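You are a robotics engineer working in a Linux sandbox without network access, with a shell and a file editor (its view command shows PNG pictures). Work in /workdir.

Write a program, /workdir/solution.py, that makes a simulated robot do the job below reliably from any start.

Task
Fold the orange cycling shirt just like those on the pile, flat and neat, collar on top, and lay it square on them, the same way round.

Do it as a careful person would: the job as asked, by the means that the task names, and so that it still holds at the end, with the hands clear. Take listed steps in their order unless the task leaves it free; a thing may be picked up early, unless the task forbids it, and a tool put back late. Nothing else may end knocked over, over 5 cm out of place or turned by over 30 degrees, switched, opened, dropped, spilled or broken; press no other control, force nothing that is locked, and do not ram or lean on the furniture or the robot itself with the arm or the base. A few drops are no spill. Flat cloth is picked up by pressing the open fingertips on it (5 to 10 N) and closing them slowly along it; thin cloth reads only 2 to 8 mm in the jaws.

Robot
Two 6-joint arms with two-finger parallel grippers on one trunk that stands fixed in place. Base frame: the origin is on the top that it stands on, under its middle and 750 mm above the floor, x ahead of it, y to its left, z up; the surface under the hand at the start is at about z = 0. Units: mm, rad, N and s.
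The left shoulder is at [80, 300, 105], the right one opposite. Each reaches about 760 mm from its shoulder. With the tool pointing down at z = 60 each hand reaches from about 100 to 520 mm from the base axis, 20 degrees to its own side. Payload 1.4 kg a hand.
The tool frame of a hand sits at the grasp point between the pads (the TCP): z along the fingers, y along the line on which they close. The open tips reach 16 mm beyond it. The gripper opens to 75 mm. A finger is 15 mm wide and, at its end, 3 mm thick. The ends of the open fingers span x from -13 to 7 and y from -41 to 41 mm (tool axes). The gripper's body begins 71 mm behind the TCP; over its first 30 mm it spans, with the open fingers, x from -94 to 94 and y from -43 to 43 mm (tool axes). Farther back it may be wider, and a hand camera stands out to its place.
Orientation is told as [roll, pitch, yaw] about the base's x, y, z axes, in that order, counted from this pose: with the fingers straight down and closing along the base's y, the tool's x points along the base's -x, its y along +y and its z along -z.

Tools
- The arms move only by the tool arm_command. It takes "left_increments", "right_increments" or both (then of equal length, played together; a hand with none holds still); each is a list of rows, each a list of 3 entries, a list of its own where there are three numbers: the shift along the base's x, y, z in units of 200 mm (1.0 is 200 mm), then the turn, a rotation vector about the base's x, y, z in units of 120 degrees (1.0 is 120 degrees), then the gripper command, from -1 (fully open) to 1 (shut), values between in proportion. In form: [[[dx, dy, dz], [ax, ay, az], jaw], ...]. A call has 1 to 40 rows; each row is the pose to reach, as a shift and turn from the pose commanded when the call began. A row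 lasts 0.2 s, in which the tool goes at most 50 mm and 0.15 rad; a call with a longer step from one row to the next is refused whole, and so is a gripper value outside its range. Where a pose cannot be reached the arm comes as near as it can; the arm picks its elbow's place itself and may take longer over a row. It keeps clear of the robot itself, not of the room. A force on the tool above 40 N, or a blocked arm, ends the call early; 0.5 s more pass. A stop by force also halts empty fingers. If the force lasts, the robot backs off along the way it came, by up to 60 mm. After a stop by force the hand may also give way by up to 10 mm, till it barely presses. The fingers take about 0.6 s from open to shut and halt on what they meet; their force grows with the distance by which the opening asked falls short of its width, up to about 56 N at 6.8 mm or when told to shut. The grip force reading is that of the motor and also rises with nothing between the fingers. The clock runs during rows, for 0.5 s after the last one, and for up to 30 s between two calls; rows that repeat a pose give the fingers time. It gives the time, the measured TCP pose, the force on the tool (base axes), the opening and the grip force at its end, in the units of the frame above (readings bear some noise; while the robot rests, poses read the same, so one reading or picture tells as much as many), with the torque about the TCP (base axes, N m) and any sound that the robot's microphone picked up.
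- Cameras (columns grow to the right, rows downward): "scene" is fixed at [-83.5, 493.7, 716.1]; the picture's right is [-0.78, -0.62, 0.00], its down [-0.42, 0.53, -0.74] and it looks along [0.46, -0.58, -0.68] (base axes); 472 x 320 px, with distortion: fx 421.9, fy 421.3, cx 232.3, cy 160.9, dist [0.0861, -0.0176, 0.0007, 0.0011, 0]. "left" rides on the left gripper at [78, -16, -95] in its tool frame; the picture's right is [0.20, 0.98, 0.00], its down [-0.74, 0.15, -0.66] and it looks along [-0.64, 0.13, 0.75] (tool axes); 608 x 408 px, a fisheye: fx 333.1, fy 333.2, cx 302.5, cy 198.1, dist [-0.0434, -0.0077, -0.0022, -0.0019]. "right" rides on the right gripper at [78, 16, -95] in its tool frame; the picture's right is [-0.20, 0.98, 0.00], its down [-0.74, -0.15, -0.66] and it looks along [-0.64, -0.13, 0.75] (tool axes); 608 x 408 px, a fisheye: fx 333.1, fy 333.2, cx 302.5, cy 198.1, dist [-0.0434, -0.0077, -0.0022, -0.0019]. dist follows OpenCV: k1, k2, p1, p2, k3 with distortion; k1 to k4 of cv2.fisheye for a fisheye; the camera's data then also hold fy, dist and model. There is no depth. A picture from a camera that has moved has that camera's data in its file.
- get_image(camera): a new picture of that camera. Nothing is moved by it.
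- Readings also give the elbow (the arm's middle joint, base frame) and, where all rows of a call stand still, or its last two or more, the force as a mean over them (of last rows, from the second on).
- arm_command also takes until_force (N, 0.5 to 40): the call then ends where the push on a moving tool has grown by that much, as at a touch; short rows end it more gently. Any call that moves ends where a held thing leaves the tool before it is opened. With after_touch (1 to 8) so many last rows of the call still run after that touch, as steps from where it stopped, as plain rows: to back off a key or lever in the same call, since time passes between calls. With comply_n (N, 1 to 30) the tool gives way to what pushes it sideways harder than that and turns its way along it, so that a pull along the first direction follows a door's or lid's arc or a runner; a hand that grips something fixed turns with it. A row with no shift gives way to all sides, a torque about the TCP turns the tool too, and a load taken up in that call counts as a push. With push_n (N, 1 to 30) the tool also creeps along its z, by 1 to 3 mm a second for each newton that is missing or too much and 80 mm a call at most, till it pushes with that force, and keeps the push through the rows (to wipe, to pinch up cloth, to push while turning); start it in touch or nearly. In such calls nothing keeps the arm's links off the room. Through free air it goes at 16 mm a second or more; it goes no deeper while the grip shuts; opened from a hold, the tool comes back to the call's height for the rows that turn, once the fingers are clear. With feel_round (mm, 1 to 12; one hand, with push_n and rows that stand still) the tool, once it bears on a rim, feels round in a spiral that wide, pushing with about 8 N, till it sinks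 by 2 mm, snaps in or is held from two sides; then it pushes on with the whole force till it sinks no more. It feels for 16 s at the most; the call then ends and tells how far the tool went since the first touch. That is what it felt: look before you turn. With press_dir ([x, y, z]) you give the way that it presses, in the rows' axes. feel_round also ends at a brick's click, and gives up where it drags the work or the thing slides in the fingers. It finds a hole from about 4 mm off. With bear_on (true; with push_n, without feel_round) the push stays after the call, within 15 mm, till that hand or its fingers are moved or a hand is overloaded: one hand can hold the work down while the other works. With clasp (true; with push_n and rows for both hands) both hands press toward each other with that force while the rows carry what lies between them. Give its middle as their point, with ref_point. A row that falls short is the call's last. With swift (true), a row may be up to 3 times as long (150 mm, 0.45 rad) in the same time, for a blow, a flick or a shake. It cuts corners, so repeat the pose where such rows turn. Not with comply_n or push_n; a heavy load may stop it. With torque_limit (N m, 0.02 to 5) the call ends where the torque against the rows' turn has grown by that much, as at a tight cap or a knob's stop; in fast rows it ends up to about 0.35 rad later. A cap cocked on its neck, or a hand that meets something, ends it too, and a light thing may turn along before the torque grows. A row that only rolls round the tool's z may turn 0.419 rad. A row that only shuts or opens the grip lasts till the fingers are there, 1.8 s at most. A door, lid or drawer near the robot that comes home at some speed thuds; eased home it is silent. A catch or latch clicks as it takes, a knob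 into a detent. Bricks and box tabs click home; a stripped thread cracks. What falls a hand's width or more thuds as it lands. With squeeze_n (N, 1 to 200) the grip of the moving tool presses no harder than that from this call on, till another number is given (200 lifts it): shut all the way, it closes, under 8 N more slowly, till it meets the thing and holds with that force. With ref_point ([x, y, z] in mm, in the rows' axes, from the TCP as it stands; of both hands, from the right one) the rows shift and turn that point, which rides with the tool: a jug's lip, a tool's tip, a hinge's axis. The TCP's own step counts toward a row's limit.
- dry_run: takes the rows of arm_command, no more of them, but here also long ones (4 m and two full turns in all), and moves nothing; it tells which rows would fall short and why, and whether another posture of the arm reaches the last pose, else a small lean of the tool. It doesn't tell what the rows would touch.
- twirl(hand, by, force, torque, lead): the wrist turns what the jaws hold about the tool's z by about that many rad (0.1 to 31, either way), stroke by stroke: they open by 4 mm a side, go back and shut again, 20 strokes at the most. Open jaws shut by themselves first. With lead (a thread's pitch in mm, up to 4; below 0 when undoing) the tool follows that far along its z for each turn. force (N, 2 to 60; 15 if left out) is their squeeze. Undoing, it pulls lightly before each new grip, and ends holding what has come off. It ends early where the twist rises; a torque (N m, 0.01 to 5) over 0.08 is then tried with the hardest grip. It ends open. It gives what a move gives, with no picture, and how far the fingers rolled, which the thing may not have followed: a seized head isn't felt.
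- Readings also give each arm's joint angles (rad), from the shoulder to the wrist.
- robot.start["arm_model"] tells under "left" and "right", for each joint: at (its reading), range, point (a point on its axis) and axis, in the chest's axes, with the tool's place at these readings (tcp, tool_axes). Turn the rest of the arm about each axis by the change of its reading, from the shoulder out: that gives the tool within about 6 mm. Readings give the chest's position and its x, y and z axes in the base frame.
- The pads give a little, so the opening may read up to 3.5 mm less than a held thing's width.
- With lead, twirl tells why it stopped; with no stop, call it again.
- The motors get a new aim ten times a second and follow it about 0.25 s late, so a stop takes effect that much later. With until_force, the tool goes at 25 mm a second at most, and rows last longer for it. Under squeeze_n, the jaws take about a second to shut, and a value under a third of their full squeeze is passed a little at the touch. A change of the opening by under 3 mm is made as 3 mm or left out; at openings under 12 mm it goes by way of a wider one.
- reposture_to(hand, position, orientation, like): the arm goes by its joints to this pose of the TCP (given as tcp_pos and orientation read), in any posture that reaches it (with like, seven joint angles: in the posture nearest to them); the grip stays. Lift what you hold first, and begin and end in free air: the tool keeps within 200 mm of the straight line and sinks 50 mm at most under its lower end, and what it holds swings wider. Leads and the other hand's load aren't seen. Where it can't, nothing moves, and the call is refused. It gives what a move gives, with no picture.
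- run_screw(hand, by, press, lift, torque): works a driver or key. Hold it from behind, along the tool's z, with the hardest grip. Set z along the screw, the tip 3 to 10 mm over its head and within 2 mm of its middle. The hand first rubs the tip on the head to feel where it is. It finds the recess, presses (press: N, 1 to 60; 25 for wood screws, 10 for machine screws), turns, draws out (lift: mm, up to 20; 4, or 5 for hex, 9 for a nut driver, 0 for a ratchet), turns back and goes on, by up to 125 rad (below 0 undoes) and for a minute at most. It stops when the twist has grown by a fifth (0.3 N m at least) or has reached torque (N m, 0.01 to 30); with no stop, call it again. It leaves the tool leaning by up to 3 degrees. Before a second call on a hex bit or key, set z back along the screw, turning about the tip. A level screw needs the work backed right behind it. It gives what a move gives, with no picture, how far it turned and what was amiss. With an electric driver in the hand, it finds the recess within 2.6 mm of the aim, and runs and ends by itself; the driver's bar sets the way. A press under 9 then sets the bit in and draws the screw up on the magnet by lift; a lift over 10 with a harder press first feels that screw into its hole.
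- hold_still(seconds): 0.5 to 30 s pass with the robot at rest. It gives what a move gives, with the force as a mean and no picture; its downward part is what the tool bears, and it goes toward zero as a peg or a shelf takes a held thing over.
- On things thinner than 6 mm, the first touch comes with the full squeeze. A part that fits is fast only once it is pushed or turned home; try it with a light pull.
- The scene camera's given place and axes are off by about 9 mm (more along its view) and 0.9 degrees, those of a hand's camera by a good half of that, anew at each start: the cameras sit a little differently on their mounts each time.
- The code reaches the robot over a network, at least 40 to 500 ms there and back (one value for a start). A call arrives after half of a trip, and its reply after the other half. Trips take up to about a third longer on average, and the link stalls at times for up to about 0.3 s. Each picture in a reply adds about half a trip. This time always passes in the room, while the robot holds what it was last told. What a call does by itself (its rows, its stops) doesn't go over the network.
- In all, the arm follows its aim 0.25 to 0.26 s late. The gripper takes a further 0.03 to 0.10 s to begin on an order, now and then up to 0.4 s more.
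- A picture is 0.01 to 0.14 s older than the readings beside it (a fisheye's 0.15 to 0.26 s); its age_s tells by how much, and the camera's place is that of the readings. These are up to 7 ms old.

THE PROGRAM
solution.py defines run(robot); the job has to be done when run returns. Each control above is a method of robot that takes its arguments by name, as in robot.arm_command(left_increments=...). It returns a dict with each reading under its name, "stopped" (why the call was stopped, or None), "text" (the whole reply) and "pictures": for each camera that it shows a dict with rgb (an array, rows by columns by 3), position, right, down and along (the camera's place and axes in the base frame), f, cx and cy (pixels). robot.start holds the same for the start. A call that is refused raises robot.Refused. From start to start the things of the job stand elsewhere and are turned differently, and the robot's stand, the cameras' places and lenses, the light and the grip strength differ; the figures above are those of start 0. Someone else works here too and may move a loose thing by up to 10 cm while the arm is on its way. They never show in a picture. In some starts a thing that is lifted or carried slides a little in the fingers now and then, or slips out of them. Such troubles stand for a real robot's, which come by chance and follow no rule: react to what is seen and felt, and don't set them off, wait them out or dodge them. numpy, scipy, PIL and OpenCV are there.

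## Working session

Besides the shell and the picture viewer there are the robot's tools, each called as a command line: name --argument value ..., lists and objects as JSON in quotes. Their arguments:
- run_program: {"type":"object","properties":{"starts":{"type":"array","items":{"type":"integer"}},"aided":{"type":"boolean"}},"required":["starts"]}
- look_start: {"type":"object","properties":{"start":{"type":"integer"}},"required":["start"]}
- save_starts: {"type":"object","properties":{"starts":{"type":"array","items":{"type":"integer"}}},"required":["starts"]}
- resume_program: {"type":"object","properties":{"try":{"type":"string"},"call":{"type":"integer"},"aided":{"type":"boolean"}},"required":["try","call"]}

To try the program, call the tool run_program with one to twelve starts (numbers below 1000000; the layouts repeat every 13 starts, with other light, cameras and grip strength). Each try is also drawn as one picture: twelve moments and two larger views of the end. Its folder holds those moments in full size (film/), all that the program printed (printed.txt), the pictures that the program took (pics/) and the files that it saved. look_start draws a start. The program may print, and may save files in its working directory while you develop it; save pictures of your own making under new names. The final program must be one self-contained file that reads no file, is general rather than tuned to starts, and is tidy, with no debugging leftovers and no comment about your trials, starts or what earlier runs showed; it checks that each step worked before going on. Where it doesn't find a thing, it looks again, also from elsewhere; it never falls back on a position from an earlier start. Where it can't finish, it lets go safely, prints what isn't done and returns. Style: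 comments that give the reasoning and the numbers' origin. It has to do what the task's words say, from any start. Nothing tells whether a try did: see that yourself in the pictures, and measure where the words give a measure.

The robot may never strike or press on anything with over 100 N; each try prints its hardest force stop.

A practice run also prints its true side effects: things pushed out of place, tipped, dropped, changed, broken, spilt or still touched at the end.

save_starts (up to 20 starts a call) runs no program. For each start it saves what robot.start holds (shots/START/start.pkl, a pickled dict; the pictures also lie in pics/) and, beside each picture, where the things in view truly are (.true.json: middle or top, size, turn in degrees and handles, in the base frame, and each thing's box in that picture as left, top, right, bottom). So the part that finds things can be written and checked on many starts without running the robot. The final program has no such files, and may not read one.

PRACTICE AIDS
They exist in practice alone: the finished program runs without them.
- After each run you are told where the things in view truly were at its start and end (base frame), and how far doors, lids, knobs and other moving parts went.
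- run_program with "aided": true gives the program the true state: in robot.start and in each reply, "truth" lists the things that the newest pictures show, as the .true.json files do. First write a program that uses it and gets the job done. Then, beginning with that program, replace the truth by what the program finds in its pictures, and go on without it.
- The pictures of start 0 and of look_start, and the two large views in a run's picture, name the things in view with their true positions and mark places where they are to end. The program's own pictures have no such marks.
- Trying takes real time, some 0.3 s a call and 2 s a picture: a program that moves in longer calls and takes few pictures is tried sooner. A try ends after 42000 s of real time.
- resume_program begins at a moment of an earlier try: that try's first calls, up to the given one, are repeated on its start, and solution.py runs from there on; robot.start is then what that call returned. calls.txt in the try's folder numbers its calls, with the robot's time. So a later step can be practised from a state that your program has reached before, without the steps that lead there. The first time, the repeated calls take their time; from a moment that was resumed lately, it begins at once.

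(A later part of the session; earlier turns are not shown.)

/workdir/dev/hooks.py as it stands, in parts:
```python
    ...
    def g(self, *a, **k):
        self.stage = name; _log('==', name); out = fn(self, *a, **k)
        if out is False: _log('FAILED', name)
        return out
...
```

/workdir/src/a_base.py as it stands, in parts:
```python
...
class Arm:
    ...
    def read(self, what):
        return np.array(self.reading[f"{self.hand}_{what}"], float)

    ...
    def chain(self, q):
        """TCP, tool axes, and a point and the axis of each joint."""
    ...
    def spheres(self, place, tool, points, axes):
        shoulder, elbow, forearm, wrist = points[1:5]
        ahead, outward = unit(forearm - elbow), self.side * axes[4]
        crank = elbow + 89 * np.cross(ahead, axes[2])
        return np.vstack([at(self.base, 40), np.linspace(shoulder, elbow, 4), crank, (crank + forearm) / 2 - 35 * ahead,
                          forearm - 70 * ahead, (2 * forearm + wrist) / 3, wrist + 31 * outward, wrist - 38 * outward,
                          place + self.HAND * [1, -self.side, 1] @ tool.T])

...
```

View /workdir/runs/022_start52/film.png

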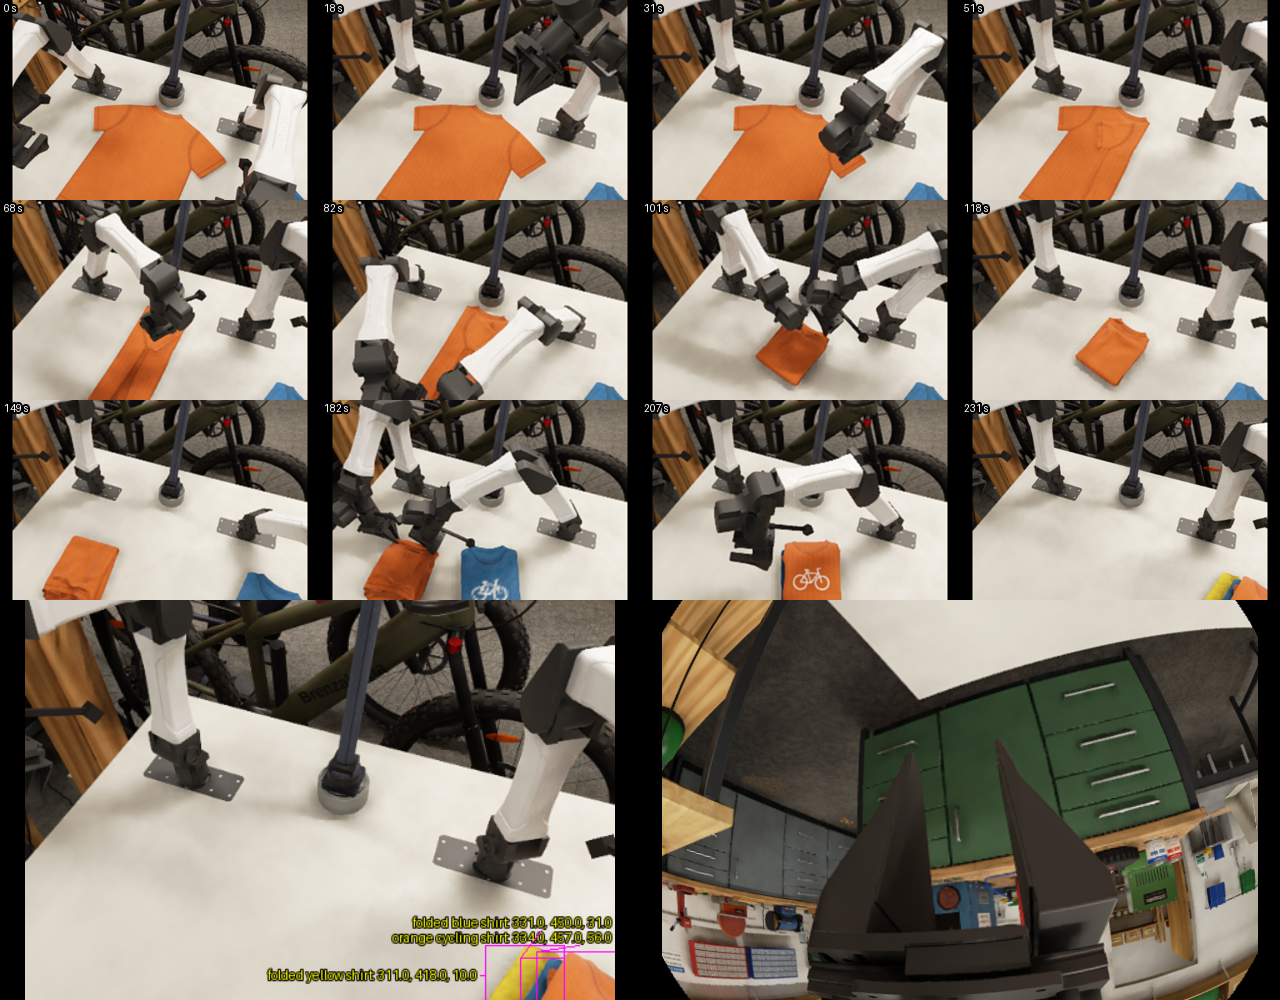

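```bash
cd /workdir && cat > dev/pushes.py <<'E'
import re,sys,glob
for d in sorted(glob.glob('runs/%s_start*'%sys.argv[1])):
    L=open(d+'/log.txt').read().split('\n'); out=[]; cur=None
    for i,l in enumerate(L):
        if l.startswith('== push_pile'): cur=[L[i+1][5:22]]; out.append(cur)
        m=re.match(r'PUSHING (\S+) (\S+) (\S+)',l)
        if m:
            F=[float(x) for x in re.search(r'F \[(.*?)\]',L[i-1]).group(1).split()]
            lean=re.search(r'lean (\d+)',L[i-1]).group(1)
            if len(cur)==1: cur.append('h%.0f'%float(m[1]))
            cur.append('%3.0f/%2.0f(%2.0f,%2.0f)'%(float(m[2])-float(m[1]),float(m[3])-float(m[1]),F[2],(F[0]**2+F[1]**2)**.5))
    if out: print(d); [print('  ',*o) for o in out]
E
python3 dev/pushes.py 022; python3 dev/pushes.py 021
```

```text
runs/022_start52
   [  3. 360.   2.]  h2  -4/ 0( 0, 4)  -2/ 3( 1, 2)   3/ 4(-0, 6)   2/ 2( 1, 4)  -1/ 1( 1, 3)   2/ 2( 2, 4)   2/ 0(-1, 3)
   [  1. 360.  -2.]  h2  -3/ 0(-1, 6)  -5/ 2(-1, 5)   2/ 6( 0, 5)   1/ 5( 1, 4)   7/ 4( 6, 5)  10/ 7( 6, 5)  13/10( 5, 4)
runs/022_start53
   [  3. 120.   0.]  h7  -2/ 0( 0, 4)  -2/ 2( 0, 5)   2/ 3(-1, 5)
   [  3. 300.  -1.]  h5  -3/ 0(-1, 5)  -0/ 2(-0, 3)   0/ 2(-0, 3)  -0/ 2(-1, 1)  -1/ 2( 0, 3)   3/ 3( 0, 3)
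   [ 1. 90.  1.] [34 h-2   0/ 0( 0, 1)   0/-0( 0, 3)   3/-1( 0, 8)
   [ 0. 75.  2.] [39 h5  -0/ 0(-0, 2)   0/ 0(-1, 3)  -0/-0( 0, 2)
   [  1. 330.  -1.]  h7   6/ 0( 2, 1)  -3/-4( 0, 2)  -6/-2( 0, 6)  -2/ 2( 0, 4)  -0/ 3(-1, 2)   0/ 3( 0, 3)
runs/022_start54
   [  3. 330.  -3.]  h1  -4/ 0(-0, 4)  -2/ 2( 0, 1)   1/ 4(-0, 0)   0/ 3( 0, 5)  -0/ 3(-1, 6)   6/ 3( 1, 3)
   [  1. 300.   3.]  h2  -4/ 0( 0, 4)  -2/ 3(-1, 5)   0/ 4( 0, 2)   1/ 4( 1, 3)  -0/ 3(-1, 4)  -0/ 3( 1, 2)
runs/022_start55
   [ 0. 30.  0.] [32 h4  -1/ 0(-1, 3)  -1/ 1(-1, 3)
   [  3. 390.   2.]  h4  -4/ 0( 0, 7)  -2/ 3(-0, 5)   3/ 4( 1, 3)   0/ 2(-0, 2)   3/ 2( 0, 4)   1/ 0( 1, 3)   1/-0( 0, 1)
   [  1. 390.  -2.]  h6   5/ 0(-1, 4)  -5/-3( 2, 7)  -4/ 0( 0, 5)   1/ 3(-0, 4)   0/ 2(-0, 3)   1/ 2(-0, 3)  -1/ 1(-1, 1)
   [ 2. 60.  0.] [30 h2  -3/ 0( 2, 7)  -3/ 2( 1, 5)
runs/022_start59
   [ 0. 90.  0.] [35 h6  -2/ 0( 0, 4)  -1/ 2(-0, 2)  -0/ 2(-0, 3)
   [  3. 390.   1.]  h8  -3/ 0(-1, 6)  -4/ 2(-0, 5)   1/ 5(-0, 4)   3/ 4( 0, 4)  -0/ 2(-0, 4)   1/ 2( 0, 4)  -1/ 1( 0, 5)
   [  1. 390.  -1.]  h8   3/ 0( 0, 4)  -5/-2( 2, 4)  -3/ 1( 0, 4)  -1/ 3(-0, 3)   1/ 4(-1, 4)   1/ 3(-1, 3)  -1/ 2(-0, 3)
   [ 2. 75. -2.] [27 h6   1/ 0( 2, 7)  -4/-1( 1, 6)  -4/ 2(-0, 5)
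runs/022_start60
   [  3. 300.   0.]  h-2  -3/ 0( 0, 5)  -2/ 2(-0, 1)   2/ 4(-2, 4)   0/ 3(-0, 3)  -0/ 3(-0, 4)   0/ 3(-0, 2)
   [ 1. 90. -1.] [32 h-0  -4/ 0(-1, 3)  -4/ 3( 0, 4)  -1/ 6( 0, 7)
   [  1. 210.  -1.]  h-1  -3/ 0(-0, 6)  -2/ 2(-1, 4)   2/ 4( 0, 4)   0/ 2(-0, 3)
runs/022_start61
   [  3. 330.   0.]  h3  -3/ 0(-0, 5)  -3/ 2(-1, 5)   0/ 4( 0, 3)   1/ 4( 0, 3)   0/ 3(-0, 3)   0/ 2( 0, 3)
   [  0. 180.   3.]  h6   5/ 0( 0, 2)  -5/-3( 2, 5)  -4/-0(-0, 5)   1/ 3( 3, 8)
   [  0. 150.  -2.] 
runs/021_start39
   [  3. 360.   2.]  h8  -3/ 0( 0, 4)  -5/ 2(-0, 6)   1/ 5( 0, 4)   3/ 4( 1, 4)   2/ 2( 2, 3)   2/ 1( 1, 4)   2/-1( 1, 3)
   [ 1. 90. -3.] [30 h4   3/ 0(-1, 4)   1/-2(-0, 4)   2/-3( 1, 5)
   [ 2. 60. -3.] [26 h5  -4/ 0( 1, 6)  -4/ 3( 0, 7)
   [  1. 270.  -1.]  h6  -4/ 0( 0, 4)   1/ 3( 0, 4)   1/ 2(-0, 4)  -0/ 1( 0, 3)   1/ 2( 0, 2)
runs/021_start40
   [  3. 120.   0.]  h9  -3/ 0(-0, 1)  -3/ 2( 0, 4)  -0/ 4(-0, 5)
   [  3. 300.  -1.]  h6  -3/ 0(-1, 5)  -0/ 2(-2, 4)   0/ 2(-1, 2)  -1/ 2(-1, 3)  -1/ 3(-1, 5)   1/ 3(-0, 1)
   [ 1. 90.  1.] [34 h6   2/ 0( 1, 4)   3/-2( 0, 7)   3/-4( 1, 7)
   [ 1. 75.  1.] [33 h8   3/ 0(-1, 5)   1/-2( 0, 8)   3/-3( 0, 8)
   [ 1. 90.  1.] [32 h6  -3/ 0( 1, 7)  -3/ 2( 0, 4)  -0/ 4(-1, 4)
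   [  1. 180.   1.]  h5  -3/ 0(-0, 5)  -2/ 2(-1, 3)   2/ 3( 0, 3)  -1/ 2(-0, 3)
runs/021_start41
   [  3. 330.  -3.]  h3  -4/ 0( 1, 6)  -3/ 3( 0, 4)   1/ 5(-1, 1)   1/ 4(-1, 5)  -0/ 3(-0, 2)   6/ 3( 1, 2)
   [ 1. 30.  0.] [35 h4  -4/ 0(-0, 4)  -2/ 3(-2, 3)
   [  1. 300.   3.]  h5   0/ 0( 2, 1)  -1/-0( 2, 1)  -0/ 0( 0, 2)  -1/ 0(-0, 2)  -0/ 1( 0, 2)   1/ 1(-1, 4)
runs/021_start42
   [ 0. 30.  0.] [32 h9   0/ 0( 0, 2)  -1/-0( 1, 3)
   [  3. 360.   2.]  h6  -2/ 0(-0, 5)  -4/ 1(-1, 6)   0/ 4(-0, 4)   0/ 4( 0, 3)   2/ 3(-0, 3)   0/ 2( 0, 2)   2/ 2( 1, 3)
   [  1. 360.  -2.]  h6  -3/ 0(-0, 2)  -4/ 2( 0, 6)   2/ 5( 1, 3)   2/ 4( 1, 3)   0/ 2( 0, 3)  -1/ 2(-0, 3)   0/ 2( 1, 2)
   [ 2. 30. -3.] [28 h3  -3/ 0( 0, 8)  -3/ 2( 1, 6)
runs/021_start46
   [ 0. 90.  0.] [35 h12  -0/ 0( 0, 2)  -1/ 0( 0, 4)   0/ 1(-1, 2)
   [  3. 390.   1.]  h13  -3/ 0( 1, 4)  -5/ 2( 0, 7)   5/ 6( 2, 6)  -2/ 2( 0, 5)   2/ 4(-0, 3)   3/ 2( 3, 4)   4/ 0( 3, 4)
   [  1. 390.  -1.]  h13   5/ 0( 0, 1)  -2/-4(-0, 8)   2/-2(-1, 6)   4/-3( 0, 5)   2/-6( 1, 3)  -1/-7(-0, 3)  -2/-7( 0, 1)
   [ 2. 75. -1.] [26 h12   3/ 0(-0, 4)   0/-2(-2, 4)  -0/-2( 1, 5)
   [ 2. 30. -2.] [25 h10   2/ 0(-0, 4)  -0/-2(-0, 6)
runs/021_start48
   [  3. 330.   0.]  h0  -4/ 0(-1, 5)  -1/ 2(-2, 6)   2/ 3( 0, 4)  -0/ 2( 0, 2)  -0/ 2( 0, 2)   1/ 2(-0, 1)
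   [  1. 120.  -1.]  h7  -0/ 0( 0, 2)   1/ 0( 2, 4)   3/-1( 0, 6)
   [  1. 210.   1.]  h2  -3/ 0(-0, 5)  -2/ 2( 0, 4)   1/ 3(-0, 2)  -1/ 2(-1, 4)
```

```bash
cd /workdir && ls dev runs/022_start52 runs/022_start52/pics | head -120; cat runs/022_start52/printed.txt | head
```

```text
dev:
c1.py
c2.py
c3.py
cal.py
cal2.py
cal3.py
caldata.pkl
cloth.py
clr.py
clr2.py
clr3.py
clrfit.py
clrfit2.py
crop.py
e1.py
e2.py
e3.py
e4.py
e5.py
e6.py
fake.py
finals.py
firstfinal.py
fk.sh
gaps.py
hooks.py
lib.py
m.png
m1.png
m2.png
m3.png
ma.png
map.py
map2.py
map3.py
mast.py
mast2.py
mb.png
meas.py
mont.py
pushes.py
reach.py
recal.py
recal_all.py
search.py
show.py
side.py
summ.py
t.py
tbare.py
tcal.py
tfollow.py
tpile.py
var.py
viz.py
x11.py

runs/022_start52:
calls.txt
film
film.png
log.txt
moves.pkl
pics
printed.txt
solution.py
v01_table.jpg
v02_top.jpg
v03_top.jpg
v04_pack.jpg
v05_pack.jpg
v06_final.jpg
v07_final.jpg
views.pkl

runs/022_start52/pics:
000_left.json
000_left.png
000_right.json
000_right.png
000_scene.json
000_scene.png
003_right.json
003_right.png
006_right.json
006_right.png
008_right.json
008_right.png
012_left.json
012_left.png
014_left.json
014_left.png
016_left.json
016_left.png
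020_left.json
020_left.png
022_left.json
022_left.png
026_left.json
026_left.png
038_left.json
038_left.png
043_right.json
043_right.png
056_right.json
056_right.png
061_left.json
061_left.png
062_right.json
062_right.png
072_left.json
072_left.png
073_right.json
073_right.png
081_right.json
081_right.png
084_left.json
084_left.png
096_left.json
```

```bash
cd /workdir && cat dev/clr3.py | head -80; cat dev/clrfit2.py | head -80; grep -n "dry_run" -r dev/*.py | head; sed -n 1,200p dev/fake.py
```

```text
exec(open('/workdir/dev/clr2.py').read().split('for run,ss')[0])
np.set_printoptions(precision=0,suppress=True,linewidth=200)
def feat(B,q):
    x=parts(B,q); p,T,P,A=B.chain(q); RAD=np.r_[B.RADII[:10],5]
    mast=np.hypot(*x['sp'][:,:2].T)-RAD; own=B.reach(x['sp'][4:,:2])-RAD[4:]
    d=P[2]-P[1]; t=np.clip((x['sp'][4:]-P[1])@d/(d@d),0,1); up=np.linalg.norm(x['sp'][4:]-P[1]-t[:,None]*d,axis=1)-RAD[4:]
    return mast,own,up,x
rows=[]
for run,ss in (('011',(4,5,6)),('009',(0,1,2,3,7,8))):
  for s in ss:
    o=pickle.load(open(f'/workdir/runs/{run}_start{s}/clear.pkl','rb'))
    r=R(); r.start=pickle.load(open(f'/workdir/shots/{s}/start.pkl','rb')); arms={h:G['Arm'](r,h) for h in G['HANDS']}
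    for x in o:
        B=arms['left' if x['still']=='right' else 'right']
        m=re.findall(r'row (\d+): ([^;]*); short by ([\d.]+)',x['text'])
        if m and 'body' in m[0][1] and int(m[0][0])>1 and float(m[0][2])<15:
            mast,own,up,p=feat(B,x['q'][int(m[0][0])-1]); rows.append((mast.min(),mast.argmin(),p['sp'][mast.argmin(),2],own.min(),up.min(),up.argmin()+4,*p['P'][2]))
print(np.array(sorted(rows))[::3])
B=arms['left']
for q in ([-1,-.8,2.3,1.4,1.3,2.],[-1,-.75,2.5,1.3,1.3,2.]):
    mast,own,up,p=feat(B,np.array(q)); print(mast,own,up,p['P'][2],p['sp'][-1])
print(o[0]['text'][:600])
exec(open('/workdir/dev/clrfit.py').read().split("if __name__")[0])
def ev(init):
    L=[i[0] for i in init]; p=np.array([i[1:] for i in init],float)
    m=gaps(L,p).reshape(len(S),-1).min(1)
    print('hit pct',np.percentile(m[hit],[1,5,25,50,75,95,99,100]).round(),'free',np.percentile(m[~hit],[0,1,5]).round())
ev([(1,-25,0,50,46),(0,-70,0,0,32),(1,31,0,0,33),(1,-38,0,0,33),(3,-75,0,-108,14),(3,-42,52,-102,11),(3,-42,-52,-102,11),(3,88,24,-112,9),(3,42,15,-110,8),(3,-15,0,-50,15)])
ev([(1,-25,0,50,47),(0,-70,0,0,35),(1,31,0,0,33),(1,-38,0,0,35),(3,-75,0,-108,16),(3,-42,52,-102,11),(3,-42,-52,-102,11),(3,85,20,-108,14),(3,42,15,-110,10),(3,-15,0,-50,15)])
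dev/e3.py:7:        r=robot.dry_run(**{h+'_increments':[[list(map(float,(np.array(p)-p0)/200)),list(map(float,logr(R@Q0.T)/(2*np.pi/3))),-0.2]]})
dev/e4.py:44:        try: t=robot.dry_run(**{a.hand+'_increments':_pose_rows(a,w[:n],op) for a,w in ways.items()})['text']
dev/e5.py:46:            t=robot.dry_run(**{mover.hand+'_increments':_pose_rows(mover,qs,op)})['text']
dev/e6.py:36:        try: t=robot.dry_run(**{arm.hand+'_increments':_pose_rows(arm,qs,op)})['text']
dev/fake.py:48:    def dry_run(s,**k): return {'text':'x'}
dev/x11.py:69:            t = robot.dry_run(**{mover.hand + '_increments': _rows(mover, qs, 0)})['text']
"""A stand-in robot: ideal arms, and flat drawings of ideal folds. Catches crashes and unreachable rows."""
import pickle,json,sys,time,os
os.makedirs('/tmp/fk',exist_ok=True); src=open('/workdir/solution.py').read()
exec(open('/workdir/dev/lib.py').read())
os.chdir('/tmp/fk')
class Fake:
    class Refused(Exception): pass
    def __init__(s,i,G):
        s.G=G
        s.start=pickle.load(open(f'/workdir/shots/{i}/start.pkl','rb'))
        s.start['truth']=t=json.load(open(f'/workdir/shots/{i}/pics/000_scene.true.json'))['things']
        c=np.array(t[0]['own_corners'])[:,:2]; n=np.array(t[0]['neck'][:2])
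        s.frame=G['Frame'](n,G['bearing']((c[0]+c[1])/2-n)); s.pile=G['Frame'](t[1]['centre'][:2],np.radians(t[1]['yaw']-90))
        s.r={k:v for k,v in s.start.items() if k!='arm_model'}
        s.k={h:Kin(s.start,h) for h in('left','right')}
        s.c={h:[np.array(s.r[h+'_tcp_pos']),rpy(s.r[h+'_orientation'])] for h in s.k}
        s.q={h:s.k[h].q0.copy() for h in s.k}; s.pinches=0; s.cam={}
        for h in s.k:
            p=s.start['pictures'][h]; R=s.c[h][1]; s.cam[h]=(cam_axes(p)@R,R.T@(p['position']-s.c[h][0]))
        for h in s.k: s.start['pictures'][h]=s.get_image(h)['pictures'][h]
    def arm_command(s,left_increments=None,right_increments=None,swift=False,push_n=None,**kw):
        s.r=dict(s.r); n=0; tr={}
        for h,rows in(('left',left_increments),('right',right_increments)):
            if not rows: continue
            assert len(rows)<=40; n=len(rows)
            p0,Q0=s.c[h]; pl,Ql=p0,Q0
            for d,a,j in rows:
                p=p0+200*np.array(d); Q=rotv(np.array(a)*2*np.pi/3)@Q0; m=3 if swift else 1
                assert np.linalg.norm(p-pl)<=50*m and np.linalg.norm(logr(Q@Ql.T))<=.15*m,('step',p-pl,logr(Q@Ql.T))
                assert -1<=j<=1
                q,e=s.k[h].ik(p,Q,s.q[h],margin=0)
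                if e>1: print('   !!! unreachable',h,np.round(p),round(e,1),np.round(q,2))
                if swift and p[2]<30: print('   !!! low swift',h,np.round(p))
                s.q[h]=q; pl,Ql=p,Q; tr.setdefault(h,[]).append(q)
            
            s.c[h]=[p,Q]
            s.r[h+'_tcp_pos']=list(p); s.r[h+'_orientation']=list(Rot.from_matrix(Q@R0).as_euler('xyz'))
            s.r[h+'_joint angles']=list(np.insert(s.q[h],2,0)); s.r[h+'_finger_gap']=max(2.5,(1-j)*37.5)
            s.r[h+'_wrist_force']=[0,0,6.0 if push_n else 0]; s.r['stopped']=None
        if '_S' in s.G and s.G['_S']['job']:
            J=s.G['_S']['job'].arms; gl=(np.zeros(3),0,np.zeros(3))
            for i in range(n):
                sp=[a.misfit(tr[a.hand][i] if a.hand in tr else s.q[a.hand],gl,0)[1] for a in J]
                g=(np.linalg.norm(sp[0][:,None]-sp[1],axis=-1)-J[0].RADII[:,None]-J[0].RADII).min()
                if g<18: print('   !!! arms close',round(g),s.G['_S']['job'].stage,i,n,swift)
        s.r['time']+=.2*n+.8+(1 if push_n else 0)
        return s.r
    def dry_run(s,**k): return {'text':'x'}
    def hold_still(s,seconds): return s.r
    def get_image(s,camera):
        s.r['time']+=.4; G=s.G
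        pic=dict(s.start['pictures'][camera])
        if camera!='scene':
            p,R=s.c[camera]; A=s.cam[camera][0]@R.T
            pic.update(position=p+R@s.cam[camera][1],right=A[0],down=A[1],along=A[2])
            im=np.full((408,608,3),50,np.uint8)
            def draw(fr,poly,z,col):
                P=fr.world(G['along_line'](np.vstack([poly,poly[:1]]),5))
                cv2.fillPoly(im,[np.round(project0(pic,np.c_[P,np.full(len(P),z)])*8).astype(np.int32)],col,cv2.LINE_AA,3)
            yy,xx=np.mgrid[:408,:608]; d=G['unproject'](pic,np.c_[xx.ravel(),yy.ravel()][::1].astype(float))@A if not hasattr(s,'ray'+camera) else getattr(s,'ray'+camera)@A
            setattr(s,'ray'+camera,d@A.T); X=pic['position'][:2]+d[:,:2]*(-pic['position'][2]/np.minimum(d[:,2:],-.01))
            ok=(X[:,0]<545)&(X[:,0]>-100) if s.frame.origin[1]>-200 else (X.sum(1)<600)&(X[:,0]-X[:,1]<1100)
            for b in ((0,0),(60,300),(60,-300)): ok&=np.hypot(*(X-b).T)>(45 if b[1]==0 else 70)
            im[ok.reshape(408,608)]=215
            cut=G['Shirt'].CUT; k=s.pinches
            def half(sl,co,L=433): return cut if not sl else np.vstack([cut[:5],[(5,92)]+([(L,80)] if co else [(300,97),(433,100)])])
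            def both(a,b): return np.vstack([a[::-1],b[1:]*[1,-1]])
            pk=both(half(1,1,208),half(1,1,208))
            job=G['_S']['job'] if '_S' in G else None
            draw(job.pile.frame if job and job.table else s.pile,pk-[96,0],32,(60,130,200))
            log=open('log.txt').read() if os.path.exists('log.txt') else ''
            fr=job.frame if job and job.frame and 'fold_sleeve' in log else s.frame
            k=log.count('GAP fold_sleeve'); c=0; k=min(k,2) if k!=1 or True else k
            if job and job.packet: draw(job.packet.frame,pk-[96,0],job.packet.height+9,(235,120,50))
            elif log.count('GAP fold_across'): L=(318,208)[min(log.count('GAP fold_across'),2)-1]; draw(fr,both(half(1,1,L),half(1,1,L)),4,(235,120,50))
            else: draw(fr,both(half(k>0,c>0),half(k>1,c>1)),3,(235,120,50))
            pic['rgb']=im
        return {'pictures':{camera:pic},'truth':s.start['truth'],'stopped':None,'text':'taken'}
for i in map(int,sys.argv[1:]):
    os.system('rm -f /tmp/fk/*'); G={}; exec(compile(src,'solution.py','exec'),G)
    t=time.process_time(); f=Fake(i,G); G['run'](f)
    L=open('log.txt').read().split('\n') if os.path.exists('log.txt') else []
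    print('start',i,'sim %.0f cpu %.1f'%(f.r['time'],time.process_time()-t),' '.join(l[5:].replace(' ','') if l.startswith('PLAN') else l for l in L if l.startswith(('PLAN ','GOAL','STEPS','STRIP','TRAILED','LAYSTRAIN'))))
```

```bash
cd /workdir && ls runs | awk -F_ '{print $1}' | uniq -c | tr '\n' ' '; ls runs/00[0-9]* -d; python3 - <<'E'
import pickle,numpy as np
M=pickle.load(open('runs/022_start61/moves.pkl','rb'))
for m in M:
    if m['text'] and ('other arm' in m['text']): print(m['hand'],np.round(m['q'],3),m['text'][:900].replace('\n',' | '),'\n')
E
grep -h "SHORT" runs/02[12]_start*/log.txt | cut -c1-250 | head -40
```

```text
      1 002       1 003       6 004       6 005      12 006      12 007       6 008       6 009      12 010       9 011      12 012      12 013       2 014      12 015      12 016      12 017      12 019      12 020      12 021      12 022 runs/002_start1
runs/003_start1
runs/004_start0
runs/004_start1
runs/004_start2
runs/004_start3
runs/004_start7
runs/004_start8
runs/005_start0
runs/005_start11
runs/005_start2
runs/005_start4
runs/005_start6
runs/005_start9
runs/006_start0
runs/006_start1
runs/006_start10
runs/006_start11
runs/006_start2
runs/006_start3
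runs/006_start4
runs/006_start5
runs/006_start6
runs/006_start7
runs/006_start8
runs/006_start9
runs/007_start0
runs/007_start1
runs/007_start10
runs/007_start11
runs/007_start12
runs/007_start2
runs/007_start3
runs/007_start4
runs/007_start5
runs/007_start7
runs/007_start8
runs/007_start9
runs/008_start0
runs/008_start1
runs/008_start2
runs/008_start4
runs/008_start5
runs/008_start7
runs/009_start0
runs/009_start1
runs/009_start2
runs/009_start3
runs/009_start7
runs/009_start8
left [ 1.054 -0.375  1.684  1.431  1.496 -0.644] time: 219.2 | left_tcp_pos: [174.2, 127.5, 235.7] | left_orientation: [0.192, -0.361, -1.749] | left_wrist_force: [-1.6, -0.5, 0.9] | left_wrist_torque: [0.05, -0.03, 0.1] | left_finger_gap: 6.5 | left_grip_force: 36.4 | left_joint angles: [1.054, -0.375, 0.0, 1.684, 1.431, 1.496, -0.644] | left_elbow: [22.1, 367.0, 350.9] | left hand out of reach, approached as far as the arm can: row 4 (row 4: the arm would meet the other arm; short by 15.0 mm and 0.087 rad) | right_tcp_pos: [187.3, -8.6, 225.6] | right_orientation: [-0.04, -0.415, 1.594] | right_wrist_force: [2.3, 1.9, 2.8] | right_wrist_torque: [-0.01, -0.02, 0.04] | right_finger_gap: 5.4 | right_grip_force: 36.4 | right_joint angles: [1.141, 0.033, 0.0, 1.393, 1.321, 1.429, -0.417] | right_elbow: [72.0, -274.0, 369.1] | right hand out of reach, approached as far as the arm can: row 4 (row 4: the arm would meet the other arm; short by 6.0 mm and 0.017 rad) | left joints  

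right [ 1.141  0.033  1.393  1.321  1.429 -0.417] time: 219.2 | left_tcp_pos: [174.2, 127.5, 235.7] | left_orientation: [0.192, -0.361, -1.749] | left_wrist_force: [-1.6, -0.5, 0.9] | left_wrist_torque: [0.05, -0.03, 0.1] | left_finger_gap: 6.5 | left_grip_force: 36.4 | left_joint angles: [1.054, -0.375, 0.0, 1.684, 1.431, 1.496, -0.644] | left_elbow: [22.1, 367.0, 350.9] | left hand out of reach, approached as far as the arm can: row 4 (row 4: the arm would meet the other arm; short by 15.0 mm and 0.087 rad) | right_tcp_pos: [187.3, -8.6, 225.6] | right_orientation: [-0.04, -0.415, 1.594] | right_wrist_force: [2.3, 1.9, 2.8] | right_wrist_torque: [-0.01, -0.02, 0.04] | right_finger_gap: 5.4 | right_grip_force: 36.4 | right_joint angles: [1.141, 0.033, 0.0, 1.393, 1.321, 1.429, -0.417] | right_elbow: [72.0, -274.0, 369.1] | right hand out of reach, approached as far as the arm can: row 4 (row 4: the arm would meet the other arm; short by 6.0 mm and 0.017 rad) | left joints  

left [ 1.056 -0.375  1.684  1.435  1.497 -0.642] time: 220.3 | left_tcp_pos: [173.7, 128.2, 235.4] | left_orientation: [0.19, -0.358, -1.747] | left_wrist_force: [-0.1, -0.6, -0.7] | left_wrist_torque: [0.05, -0.02, 0.06] | left_finger_gap: 6.5 | left_grip_force: 36.9 | left_joint angles: [1.056, -0.375, 0.0, 1.684, 1.435, 1.497, -0.642] | left_elbow: [22.1, 367.0, 350.9] | left hand out of reach, approached as far as the arm can: row 1 (row 1: the arm would meet the other arm; short by 9.0 mm and 0.052 rad) | right_tcp_pos: [187.5, -9.1, 225.3] | right_orientation: [-0.04, -0.414, 1.593] | right_wrist_force: [0.3, 0.0, -0.6] | right_wrist_torque: [-0.03, -0.03, 0.01] | right_finger_gap: 5.4 | right_grip_force: 36.4 | right_joint angles: [1.14, 0.033, 0.0, 1.395, 1.321, 1.429, -0.419] | right_elbow: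 [72.0, -274.0, 369.1] | right hand out of reach, approached as far as the arm can: row 1 (row 1: the arm would meet the other arm; short by 8.0 mm and 0.017 rad) | left joints  

right [ 1.14   0.033  1.395  1.321  1.429 -0.419] time: 220.3 | left_tcp_pos: [173.7, 128.2, 235.4] | left_orientation: [0.19, -0.358, -1.747] | left_wrist_force: [-0.1, -0.6, -0.7] | left_wrist_torque: [0.05, -0.02, 0.06] | left_finger_gap: 6.5 | left_grip_force: 36.9 | left_joint angles: [1.056, -0.375, 0.0, 1.684, 1.435, 1.497, -0.642] | left_elbow: [22.1, 367.0, 350.9] | left hand out of reach, approached as far as the arm can: row 1 (row 1: the arm would meet the other arm; short by 9.0 mm and 0.052 rad) | right_tcp_pos: [187.5, -9.1, 225.3] | right_orientation: [-0.04, -0.414, 1.593] | right_wrist_force: [0.3, 0.0, -0.6] | right_wrist_torque: [-0.03, -0.03, 0.01] | right_finger_gap: 5.4 | right_grip_force: 36.4 | right_joint angles: [1.14, 0.033, 0.0, 1.395, 1.321, 1.429, -0.419] | right_elbow: [72.0, -274.0, 369.1] | right hand out of reach, approached as far as the arm can: row 1 (row 1: the arm would meet the other arm; short by 8.0 mm and 0.017 rad) | left joints  

left [ 1.045 -0.377  1.693  1.433  1.484 -0.642] time: 221.5 | left_tcp_pos: [172.7, 128.7, 233.3] | left_orientation: [0.176, -0.363, -1.738] | left_wrist_force: [-2.2, -0.6, 0.8] | left_wrist_torque: [0.05, -0.04, 0.06] | left_finger_gap: 6.5 | left_grip_force: 36.4 | left_joint angles: [1.045, -0.377, 0.0, 1.693, 1.433, 1.484, -0.642] | left_elbow: [20.8, 367.1, 351.1] | left hand out of reach, approached as far as the arm can: row 1 (row 1: the arm would meet the other arm; short by 10.0 mm and 0.052 rad) | right_tcp_pos: [190.6, -6.9, 222.3] | right_orientation: [-0.051, -0.422, 1.594] | right_wrist_force: [2.5, 1.4,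 1.8] | right_wrist_torque: [0.02, -0.03, 0.06] | right_finger_gap: 5.4 | right_grip_force: 36.8 | right_joint angles: [1.138, 0.03, 0.0, 1.414, 1.295, 1.436, -0.417] | right_elbow: [72.0, -275.0, 369.0] | right hand out of reach, approached as far as the arm can: row 1 (row 1: the arm would meet the other arm; short by 7.0 mm and 0.017 rad) | left joints  

right [ 1.138  0.03   1.414  1.295  1.436 -0.417] time: 221.5 | left_tcp_pos: [172.7, 128.7, 233.3] | left_orientation: [0.176, -0.363, -1.738] | left_wrist_force: [-2.2, -0.6, 0.8] | left_wrist_torque: [0.05, -0.04, 0.06] | left_finger_gap: 6.5 | left_grip_force: 36.4 | left_joint angles: [1.045, -0.377, 0.0, 1.693, 1.433, 1.484, -0.642] | left_elbow: [20.8, 367.1, 351.1] | left hand out of reach, approached as far as the arm can: row 1 (row 1: the arm would meet the other arm; short by 10.0 mm and 0.052 rad) | right_tcp_pos: [190.6, -6.9, 222.3] | right_orientation: [-0.051, -0.422, 1.594] | right_wrist_force: [2.5, 1.4, 1.8] | right_wrist_torque: [0.02, -0.03, 0.06] | right_finger_gap: 5.4 | right_grip_force: 36.8 | right_joint angles: [1.138, 0.03, 0.0, 1.414, 1.295, 1.436, -0.417] | right_elbow: [72.0, -275.0, 369.0] | right hand out of reach, approached as far as the arm can: row 1 (row 1: the arm would meet the other arm; short by 7.0 mm and 0.017 rad) | left joints  

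left [ 1.047 -0.377  1.693  1.433  1.485 -0.642] time: 222.5 | left_tcp_pos: [172.8, 128.7, 233.4] | left_orientation: [0.178, -0.361, -1.74] | left_wrist_force: [-0.5, 0.0, 0.8] | left_wrist_torque: [-0.02, -0.06, 0.05] | left_finger_gap: 6.5 | left_grip_force: 36.5 | left_joint angles: [1.047, -0.377, 0.0, 1.693, 1.433, 1.485, -0.642] | left_elbow: [20.8, 367.1, 351.1] | left hand out of reach, approached as far as the arm can: row 1 (row 1: the arm would meet the other arm; short by 11.0 mm and 0.07 rad) | right_tcp_pos: [191.1, -6.5, 222.4] | right_orientation: [-0.051, -0.424, 1.594] | right_wrist_force: [0.6, 0.3, 0.0] | right_wrist_torque: [0.02, -0.03, 0.03] | right_finger_gap: 5.4 | right_grip_force: 36.8 | right_joint angles: [1.136, 0.03, 0.0, 1.412, 1.293, 1.435, -0.419] | right_elbow: [72.0, -275.0, 369.0] | right hand out of reach, approached as far as the arm can: row 1 (row 1: the arm would meet the other arm; short by 10.0 mm and 0.017 rad) | left joints a 

right [ 1.136  0.03   1.412  1.293  1.435 -0.419] time: 222.5 | left_tcp_pos: [172.8, 128.7, 233.4] | left_orientation: [0.178, -0.361, -1.74] | left_wrist_force: [-0.5, 0.0, 0.8] | left_wrist_torque: [-0.02, -0.06, 0.05] | left_finger_gap: 6.5 | left_grip_force: 36.5 | left_joint angles: [1.047, -0.377, 0.0, 1.693, 1.433, 1.485, -0.642] | left_elbow: [20.8, 367.1, 351.1] | left hand out of reach, approached as far as the arm can: row 1 (row 1: the arm would meet the other arm; short by 11.0 mm and 0.07 rad) | right_tcp_pos: [191.1, -6.5, 222.4] | right_orientation: [-0.051, -0.424, 1.594] | right_wrist_force: [0.6, 0.3, 0.0] | right_wrist_torque: [0.02, -0.03, 0.03] | right_finger_gap: 5.4 | right_grip_force: 36.8 | right_joint angles: [1.136, 0.03, 0.0, 1.412, 1.293, 1.435, -0.419] | right_elbow: [72.0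, -275.0, 369.0] | right hand out of reach, approached as far as the arm can: row 1 (row 1: the arm would meet the other arm; short by 10.0 mm and 0.017 rad) | left joints a 

 t=201.5 l n=9 tip [170. 121. 187.] err [ 1. -6. 57.] lean 20 hd -2 F [ 0.5 -0.7  1.3] gap 6.4 q [ 1.  -0.3  1.8  1.4  1.4 -0.6]   SHORT  row 5 (row 5: the arm would meet the other arm; short by 10.0 mm and 0.017 rad)
 t=201.5 r n=9 tip [184.  -1. 200.] err [ 4.  3. 68.] lean 25 hd -172 F [ 1.1 -0.4  0.6] gap 7.0 q [ 1.2 -0.   1.5  1.2  1.4 -0.5]   SHORT  row 5 (row 5: the arm would meet the other arm; short by 10.0 mm and 0.017 rad)
 t=202.3 l n=3 tip [170. 118. 171.] err [ 2. -9. 42.] lean 20 hd -0 F [-1.   0.2  1.4] gap 6.4 q [ 0.9 -0.3  1.8  1.4  1.3 -0.6]   SHORT  row 1 (row 1: the arm would meet the other arm; short by 16.0 mm and 0.017 rad)
 t=202.3 r n=3 tip [184.  -1. 199.] err [ 4.  2. 66.] lean 25 hd -172 F [-0.1  1.4  1.7] gap 7.0 q [ 1.2 -0.   1.5  1.2  1.4 -0.5]   SHORT  row 1 (row 1: the arm would meet the other arm; short by 16.0 mm and 0.017 rad)
 t=216.8 r n=9 tip [354.  33. 365.] err [7. 6. 1.] lean 41 hd 18 F [2.  0.8 2.8] gap 0.0 q [0.7 0.3 0.6 1.5 1.3 1.9] sw  SHORT  row 8 (row 8: joint 4 at its end (1 is at the shoulder); short by 7.0 mm and 0.052 rad)
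 t=221.6 l n=7 tip [325. -55. 151.] err [ 6. -4. 16.] lean 12 hd 5 F [-0.7 -1.4  0.9] gap 73.9 q [ 1.   0.7  0.7  1.6  1.6 -0.5] sw  SHORT  row 6 (row 6: joint 4 at its end (1 is at the shoulder); short by 12.0 mm and 0.035 rad)
 t=219.2 l n=25 tip [171. 133. 215.] err [-216.  -17.  163.] lean 20 hd -6 F [-1.6 -0.5  0.9] gap 6.5 q [ 1.  -0.4  1.7  1.5  1.5 -0.7]   SHORT  row 4 (row 4: the arm would meet the other arm; short by 15.0 mm and 0.087 rad)
 t=219.2 r n=25 tip [184.  12. 216.] err [-200.   -5.  160.] lean 26 hd -174 F [2.3 1.9 2.8] gap 5.4 q [ 1.2  0.   1.4  1.3  1.4 -0.5]   SHORT  row 4 (row 4: the arm would meet the other arm; short by 15.0 mm and 0.087 rad)
 t=220.3 l n=21 tip [171. 134. 215.] err [-217.  -17.  163.] lean 20 hd -6 F [-0.1 -0.6 -0.7] gap 6.5 q [ 1.  -0.4  1.7  1.5  1.5 -0.7]  stopped in row 1 (left hand): the arm was blocked (forearm on the other arm); the commanded pose is now the measu
 t=220.3 r n=21 tip [185.  12. 216.] err [-200.   -6.  160.] lean 26 hd -174 F [ 0.3  0.  -0.6] gap 5.4 q [ 1.2  0.   1.4  1.3  1.4 -0.5]  stopped in row 1 (left hand): the arm was blocked (forearm on the other arm); the commanded pose is now the mea
 t=221.5 l n=22 tip [170. 135. 213.] err [-218.  -16.  161.] lean 20 hd -6 F [-2.2 -0.6  0.8] gap 6.5 q [ 1.  -0.4  1.7  1.5  1.5 -0.7]   SHORT  row 1 (row 1: the arm would meet the other arm; short by 10.0 mm and 0.052 rad)
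 t=221.5 r n=22 tip [187.  14. 213.] err [-197.   -4.  157.] lean 26 hd -175 F [2.5 1.4 1.8] gap 5.4 q [ 1.2  0.   1.4  1.3  1.4 -0.5]   SHORT  row 1 (row 1: the arm would meet the other arm; short by 10.0 mm and 0.052 rad)
 t=222.5 l n=35 tip [170. 135. 213.] err [-96. 261. 200.] lean 20 hd -6 F [-0.5  0.   0.8] gap 6.5 q [ 1.  -0.4  1.7  1.5  1.5 -0.7]  stopped in row 1 (left hand): the arm was blocked (forearm on the other arm); the commanded pose is now the measured
 t=222.5 r n=35 tip [188.  15. 213.] err [-99. 255. 197.] lean 27 hd -175 F [0.6 0.3 0. ] gap 5.4 q [ 1.2  0.   1.4  1.3  1.4 -0.5]  stopped in row 1 (left hand): the arm was blocked (forearm on the other arm); the commanded pose is now the measured 
```

```bash
cd /workdir && grep -l "meet the other" runs/0*/log.txt; cat dev/clrfit.py; cat > /tmp/g.py <<'E'
import pickle,numpy as np
np.set_printoptions(precision=0,suppress=True,linewidth=200)
G={}; exec(open('/workdir/src/a_base.py').read(),G)
class R: pass
r=R(); r.start=pickle.load(open('/workdir/shots/9/start.pkl','rb')); A,B=[G['Arm'](r,h) for h in G['HANDS']]
for qa,qb in (([1.054,-0.375,1.684,1.431,1.496,-0.644],[1.141,0.033,1.393,1.321,1.429,-0.417]),):
    sa,sb=A.spheres(*A.chain(np.array(qa))),B.spheres(*B.chain(np.array(qb))); g=G['gaps'](sa,sb)
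    print(np.c_[sa,sb]); print(g[5:,5:])
    print(A.chain(np.array(qa))[2],B.chain(np.array(qb))[2])
E
python3 /tmp/g.py; ls runs/022_start61/film runs/022_start61/pics | head -80
```

```text
runs/010_start10/log.txt
runs/010_start11/log.txt
runs/010_start12/log.txt
runs/010_start4/log.txt
runs/010_start5/log.txt
runs/010_start6/log.txt
runs/010_start7/log.txt
runs/013_start2/log.txt
runs/013_start9/log.txt
runs/016_start10/log.txt
runs/016_start12/log.txt
runs/016_start4/log.txt
runs/017_start10/log.txt
runs/017_start11/log.txt
runs/019_start23/log.txt
runs/021_start46/log.txt
runs/022_start61/log.txt
exec(open('/workdir/dev/clr.py').read())
from scipy.optimize import least_squares
def links(arm,q):
    """frames of links 2..5: rotation and origin (joint point), axes as in the tool-down pose"""
    Rr,t,out=np.eye(3),np.zeros(3),[]
    for point,K,d in zip(arm.points,arm.cross,q-arm.q0):
        step=np.eye(3)+np.sin(d)*K+(1-np.cos(d))*K@K
        t,Rr=t+Rr@(point-step@point),Rr@step
    p,T,P,A=arm.chain(q); A=A*np.array([1,1,1,1,-arm.axes[0,2],-arm.axes[0,2]])[:,None]
    # frames built from joint axes: (origin, 3 axes)
    fore=G['unit'](P[3]-P[2]); f3=(P[3],np.c_[fore,A[3],np.cross(fore,A[3])])
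    f4=(P[4],np.c_[A[4],A[3],np.cross(A[4],A[3])])
    f5=(P[5],np.c_[A[4],np.cross(A[5],A[4]),A[5]])
    f6=(p,T*[1,1 if arm.hand=='right' else -1,1])
    return [f3,f4,f5,f6]
S=[]
for x in D:
    if x['kind']=='other': continue
    if x['hit']:
        i,short=x['hit']; i-=1
        if i<2: continue
        f=np.clip(short/7,0,1.6); q=x['q'][i]+(x['q'][i-1]-x['q'][i])*f; S.append((1,links(x['A'],x['qs']),links(x['B'],q),x['op']))
        if i>4: S.append((0,links(x['A'],x['qs']),links(x['B'],x['q'][i-3]),x['op']))
    else:
        for i in (-1,-5): S.append((0,links(x['A'],x['qs']),links(x['B'],x['q'][i]),x['op']))
hit=np.array([s[0] for s in S],bool)
O=np.array([[[f[0] for f in s[k]] for s in S] for k in (1,2)]); X=np.array([[[f[1] for f in s[k]] for s in S] for k in (1,2)])
def gaps(L,p):
    c=O[:,:,L]+np.einsum('knlij,lj->knli',X[:,:,L],p[:,:3])
    return np.linalg.norm(c[0][:,:,None]-c[1][:,None],axis=-1)-p[:,3][:,None]-p[:,3]
def fit(init,w=.05):
    L=[i[0] for i in init]; p0=np.array([i[1:] for i in init],float)
    def res(v):
        g=gaps(L,v.reshape(-1,4)).reshape(len(S),-1).min(1)
        return np.r_[np.where(hit,g,np.minimum(g,0)),w*(v-p0.ravel())]
    f=least_squares(res,p0.ravel(),loss='soft_l1',f_scale=4,max_nfev=40); p=f.x.reshape(-1,4)
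    g=gaps(L,p).reshape(len(S),-1); m=g.min(1); a=g.argmin(1)[hit]; n=len(L)
    for k in range(n): print(L[k],p[k].round(),((a//n==k)|(a%n==k)).sum())
    print('hit pct',np.percentile(m[hit],[1,5,25,50,75,95,99,100]).round(),'free',np.percentile(m[~hit],[0,1,5]).round())
    return L,p
if __name__=='__main__':
  fit([(0,0,0,0,40),(0,-60,0,0,35),(0,-130,0,0,35),(1,0,0,0,40),(1,25,0,0,35),(1,0,0,35,35),(2,0,0,30,35),(2,0,0,0,35),(3,-44,0,-95,40),(3,-44,35,-85,25),(3,-44,-35,-85,25),(3,78,16,-95,25),(3,30,8,-105,15),(3,0,0,-5,15),(3,-15,20,-45,20),(3,-15,-20,-45,20)])
[[  60.  300.   40.   60. -300.   40.]
 [  70.  283.  105.   68. -282.  105.]
 [  54.  311.  187.   70. -279.  193.]
 [  38.  339.  269.   71. -277.  281.]
 [  22.  367.  351.   72. -274.  369.]
 [   1.  404.  429.   58. -304.  451.]
 [  51.  316.  434.  100. -212.  444.]
 [ 101.  228.  438.  143. -120.  437.]
 [ 142.  156.  454.  179.  -42.  446.]
 [ 178.   93.  431.  209.   24.  422.]
 [ 146.  148.  405.  182.  -34.  396.]
 [ 148.   99.  361.  182.   16.  355.]
 [ 104.  133.  335.  131.  -12.  334.]
 [ 205.  121.  353.  235.  -11.  338.]
 [ 151.  253.  303.  162. -134.  291.]
 [ 153.  209.  319.  170.  -91.  308.]
 [ 165.  132.  287.  186.  -15.  277.]
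 [ 176.  119.  222.  188.    1.  212.]]
[[621. 534. 466. 389. 355. 397. 375. 390. 429. 524. 484. 422. 444.]
 [530. 441. 369. 289. 254. 298. 277. 296. 331. 431. 389. 330. 359.]
 [457. 363. 287. 203. 166. 213. 195. 220. 249. 355. 311. 256. 295.]
 [376. 279. 198. 109.  72. 124. 116. 150. 167. 278. 234. 189. 240.]
 [337. 237. 151.  56.  10.  66.  62. 106. 107. 225. 181. 140. 200.]
 [385. 288. 205. 118.  74. 120.  98. 131. 150. 263. 218. 162. 208.]
 [364. 267. 186. 107.  67.  95.  62.  90. 117. 221. 177. 117. 164.]
 [398. 306. 233. 163. 131. 150. 117. 125. 173. 257. 216. 152. 183.]
 [405. 305. 221. 132.  76. 119.  82. 132. 115. 247. 201. 131. 171.]
 [530. 435. 356. 274. 223. 262. 221. 247. 259. 370. 328. 247. 257.]
 [485. 390. 310. 228. 178. 216. 176. 203. 217. 328. 285. 207. 224.]
 [419. 324. 248. 175. 131. 152. 106. 129. 141. 243. 202. 119. 133.]
 [445. 356. 286. 224. 186. 194. 148. 161. 167. 249. 214. 125. 109.]]
[[ 60. 300.  64.]
 [ 70. 283. 105.]
 [ 22. 367. 351.]
 [131. 174. 472.]
 [164. 118. 419.]
 [150. 136. 371.]] [[  60. -300.   64.]
 [  68. -282.  105.]
 [  72. -274.  369.]
 [ 170.  -61.  464.]
 [ 197.   -2.  410.]
 [ 182.  -21.  363.]]
runs/022_start61/film:
00_0s.png
01_18s.png
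02_32s.png
03_52s.png
04_71s.png
05_97s.png
06_111s.png
07_135s.png
08_166s.png
09_207s.png
10_233s.png
11_268s.png

runs/022_start61/pics:
000_left.json
000_left.png
000_right.json
000_right.png
000_scene.json
000_scene.png
003_left.json
003_left.png
006_left.json
006_left.png
008_left.json
008_left.png
012_right.json
012_right.png
015_right.json
015_right.png
017_right.json
017_right.png
021_left.json
021_left.png
024_left.json
024_left.png
028_left.json
028_left.png
040_left.json
040_left.png
044_left.json
044_left.png
057_left.json
057_left.png
062_left.json
062_left.png
063_right.json
063_right.png
073_left.json
073_left.png
074_right.json
074_right.png
081_left.json
081_left.png
084_left.json
084_left.png
096_left.json
096_left.png
113_left.json
113_left.png
116_right.json
116_right.png
121_left.json
121_left.png
122_right.json
122_right.png
130_left.json
130_left.png
131_right.json
131_right.png
143_right.json
143_right.png
145_right.json
145_right.png
147_right.json
147_right.png
149_right.json
149_right.png
164_left.json
```

```bash
cd /workdir && cat dev/mont.py dev/finals.py dev/meas.py; python3 - <<'E'
import cv2,glob,numpy as np
rows=[]
for ss in ((52,53,54,55,56,57),(58,59,60,61,62,63)):
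  for k in (0,1):
    r=[]
    for s in ss:
        f=sorted(glob.glob(f'/workdir/runs/022_start{s}/v*_pack.jpg'))[k]; im=cv2.resize(cv2.imread(f),None,fx=.62,fy=.62,interpolation=cv2.INTER_AREA)
        cv2.putText(im,f'{s}:{k}',(2,14),0,.5,(0,0,0),1); r.append(im)
    rows.append(np.hstack(r))
cv2.imwrite('/workdir/dev/m.png',np.vstack(rows))
E
```

```text
exec(open('/workdir/dev/viz.py').read())
# usage: mont.py run starts(comma) pattern(comma) scale [cols]
run=sys.argv[1]; starts=sys.argv[2].split(','); pats=sys.argv[3].split(','); sc=float(sys.argv[4])
rows=[]
for s in starts:
    fs=sorted(f for p in pats for f in glob.glob(f'/workdir/runs/{run}_start{s}/v*{p}.jpg'))
    rows.append([lab(cv2.resize(cv2.imread(f),None,fx=sc,fy=sc,interpolation=cv2.INTER_AREA),s+' '+os.path.basename(f)[1:-4]) for f in fs])
if len(sys.argv)>5: n=int(sys.argv[5]); ims=sum(rows,[])
else:
    n=max(map(len,rows)); b=np.zeros((10,10,3),np.uint8); ims=sum([r+[b]*(n-len(r)) for r in rows],[])
m=tile(ims,n); cv2.imwrite('/workdir/dev/m.png',m); print(m.shape)
exec(open('/workdir/dev/viz.py').read())
# usage: finals.py run starts scale cols indices(comma)
ims=[]; r=sys.argv[1]
for s in sys.argv[2].split(','):
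    fs=sorted(glob.glob(f'/workdir/runs/{r}_start{s}/v*final.jpg'))
    for idx in map(int,sys.argv[5].split(',')):
        if idx>=len(fs) or not fs: im=np.zeros((458,429,3),np.uint8)
        else:
            im=cv2.imread(fs[idx])
            c=lambda u,v:(int((v+150)/.7),int((u+160)/.7))
            cv2.rectangle(im,c(-114.5,-94.5),c(114.5,94.5),(0,255,0),1)
        ims.append(lab(cv2.resize(im,None,fx=float(sys.argv[3]),fy=float(sys.argv[3]),interpolation=cv2.INTER_AREA),f'{s}:{idx}'))
m=tile(ims,int(sys.argv[4])); cv2.imwrite('/workdir/dev/m.png',m); print(m.shape)
"""usage: meas.py run [idx] : outline of the stacked shirt in the pile's frame, from the saved view"""
import pickle,glob,re,sys,types
exec(open('/workdir/src/a_base.py').read()); exec(open('/workdir/src/b_see.py').read()); exec(open('/workdir/src/c_pile.py').read())
class V(View):
    def __init__(s,d): s.rgb=d['lens']['rgb']; s.lens=d['lens']; s.p=d['pose']; s.shut=d['shut']; s.arm=types.SimpleNamespace(hand=d['hand'])
    def pose(s,error=None): return s.p
def measure(d):
    vs=pickle.load(open(d+'/views.pkl','rb')); L=open(d+'/log.txt').read()
    n=len(re.findall('PACKET',L[:L.index('MISFIT')])); pk=[i for i,v in enumerate(vs) if v['tag']=='packet'][n-1]
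    m=[float(x) for x in re.findall(r'PILE \[\s*(\S+)\s+(\S+?)\s*\] (\S+)',L[:L.index('MISFIT')])[-1]]
    view=V(vs[pk]); e=view.shirt_edge(); return Frame(m[:2],np.radians(m[2])).local(view.on_plane(e[0][e[1]],50))
if __name__=='__main__':
  for d in sorted(glob.glob('/workdir/runs/'+sys.argv[1]+'_*'),key=lambda d:(open(d+'/log.txt').readline(),d)):
    try: l=measure(d)
    except Exception as ex: print(d[-7:],'-',ex); continue
    us=(-85,-55,-25,20,60,95); S=np.array([[end_at(l[:,::-1],u,w) for u in us] for w in (-1,1)])
    r=cv2.minAreaRect(l.astype(np.float32)); fill=cv2.contourArea(l.astype(np.float32))/r[1][0]/r[1][1]
    print(d[-7:].replace('tart',''),'L',S[0].round().astype(int),'R',S[1].round().astype(int),'box u %.0f %.0f v %.0f %.0f'%(l[:,0].min(),l[:,0].max(),l[:,1].min(),l[:,1].max()),'size %.0f x %.0f fill %.2f'%(*sorted(r[1]),fill), re.sub(r"'snap.*|[' {}]|VARIANT",'',open(d+'/log.txt').readline().strip())[:70])
```

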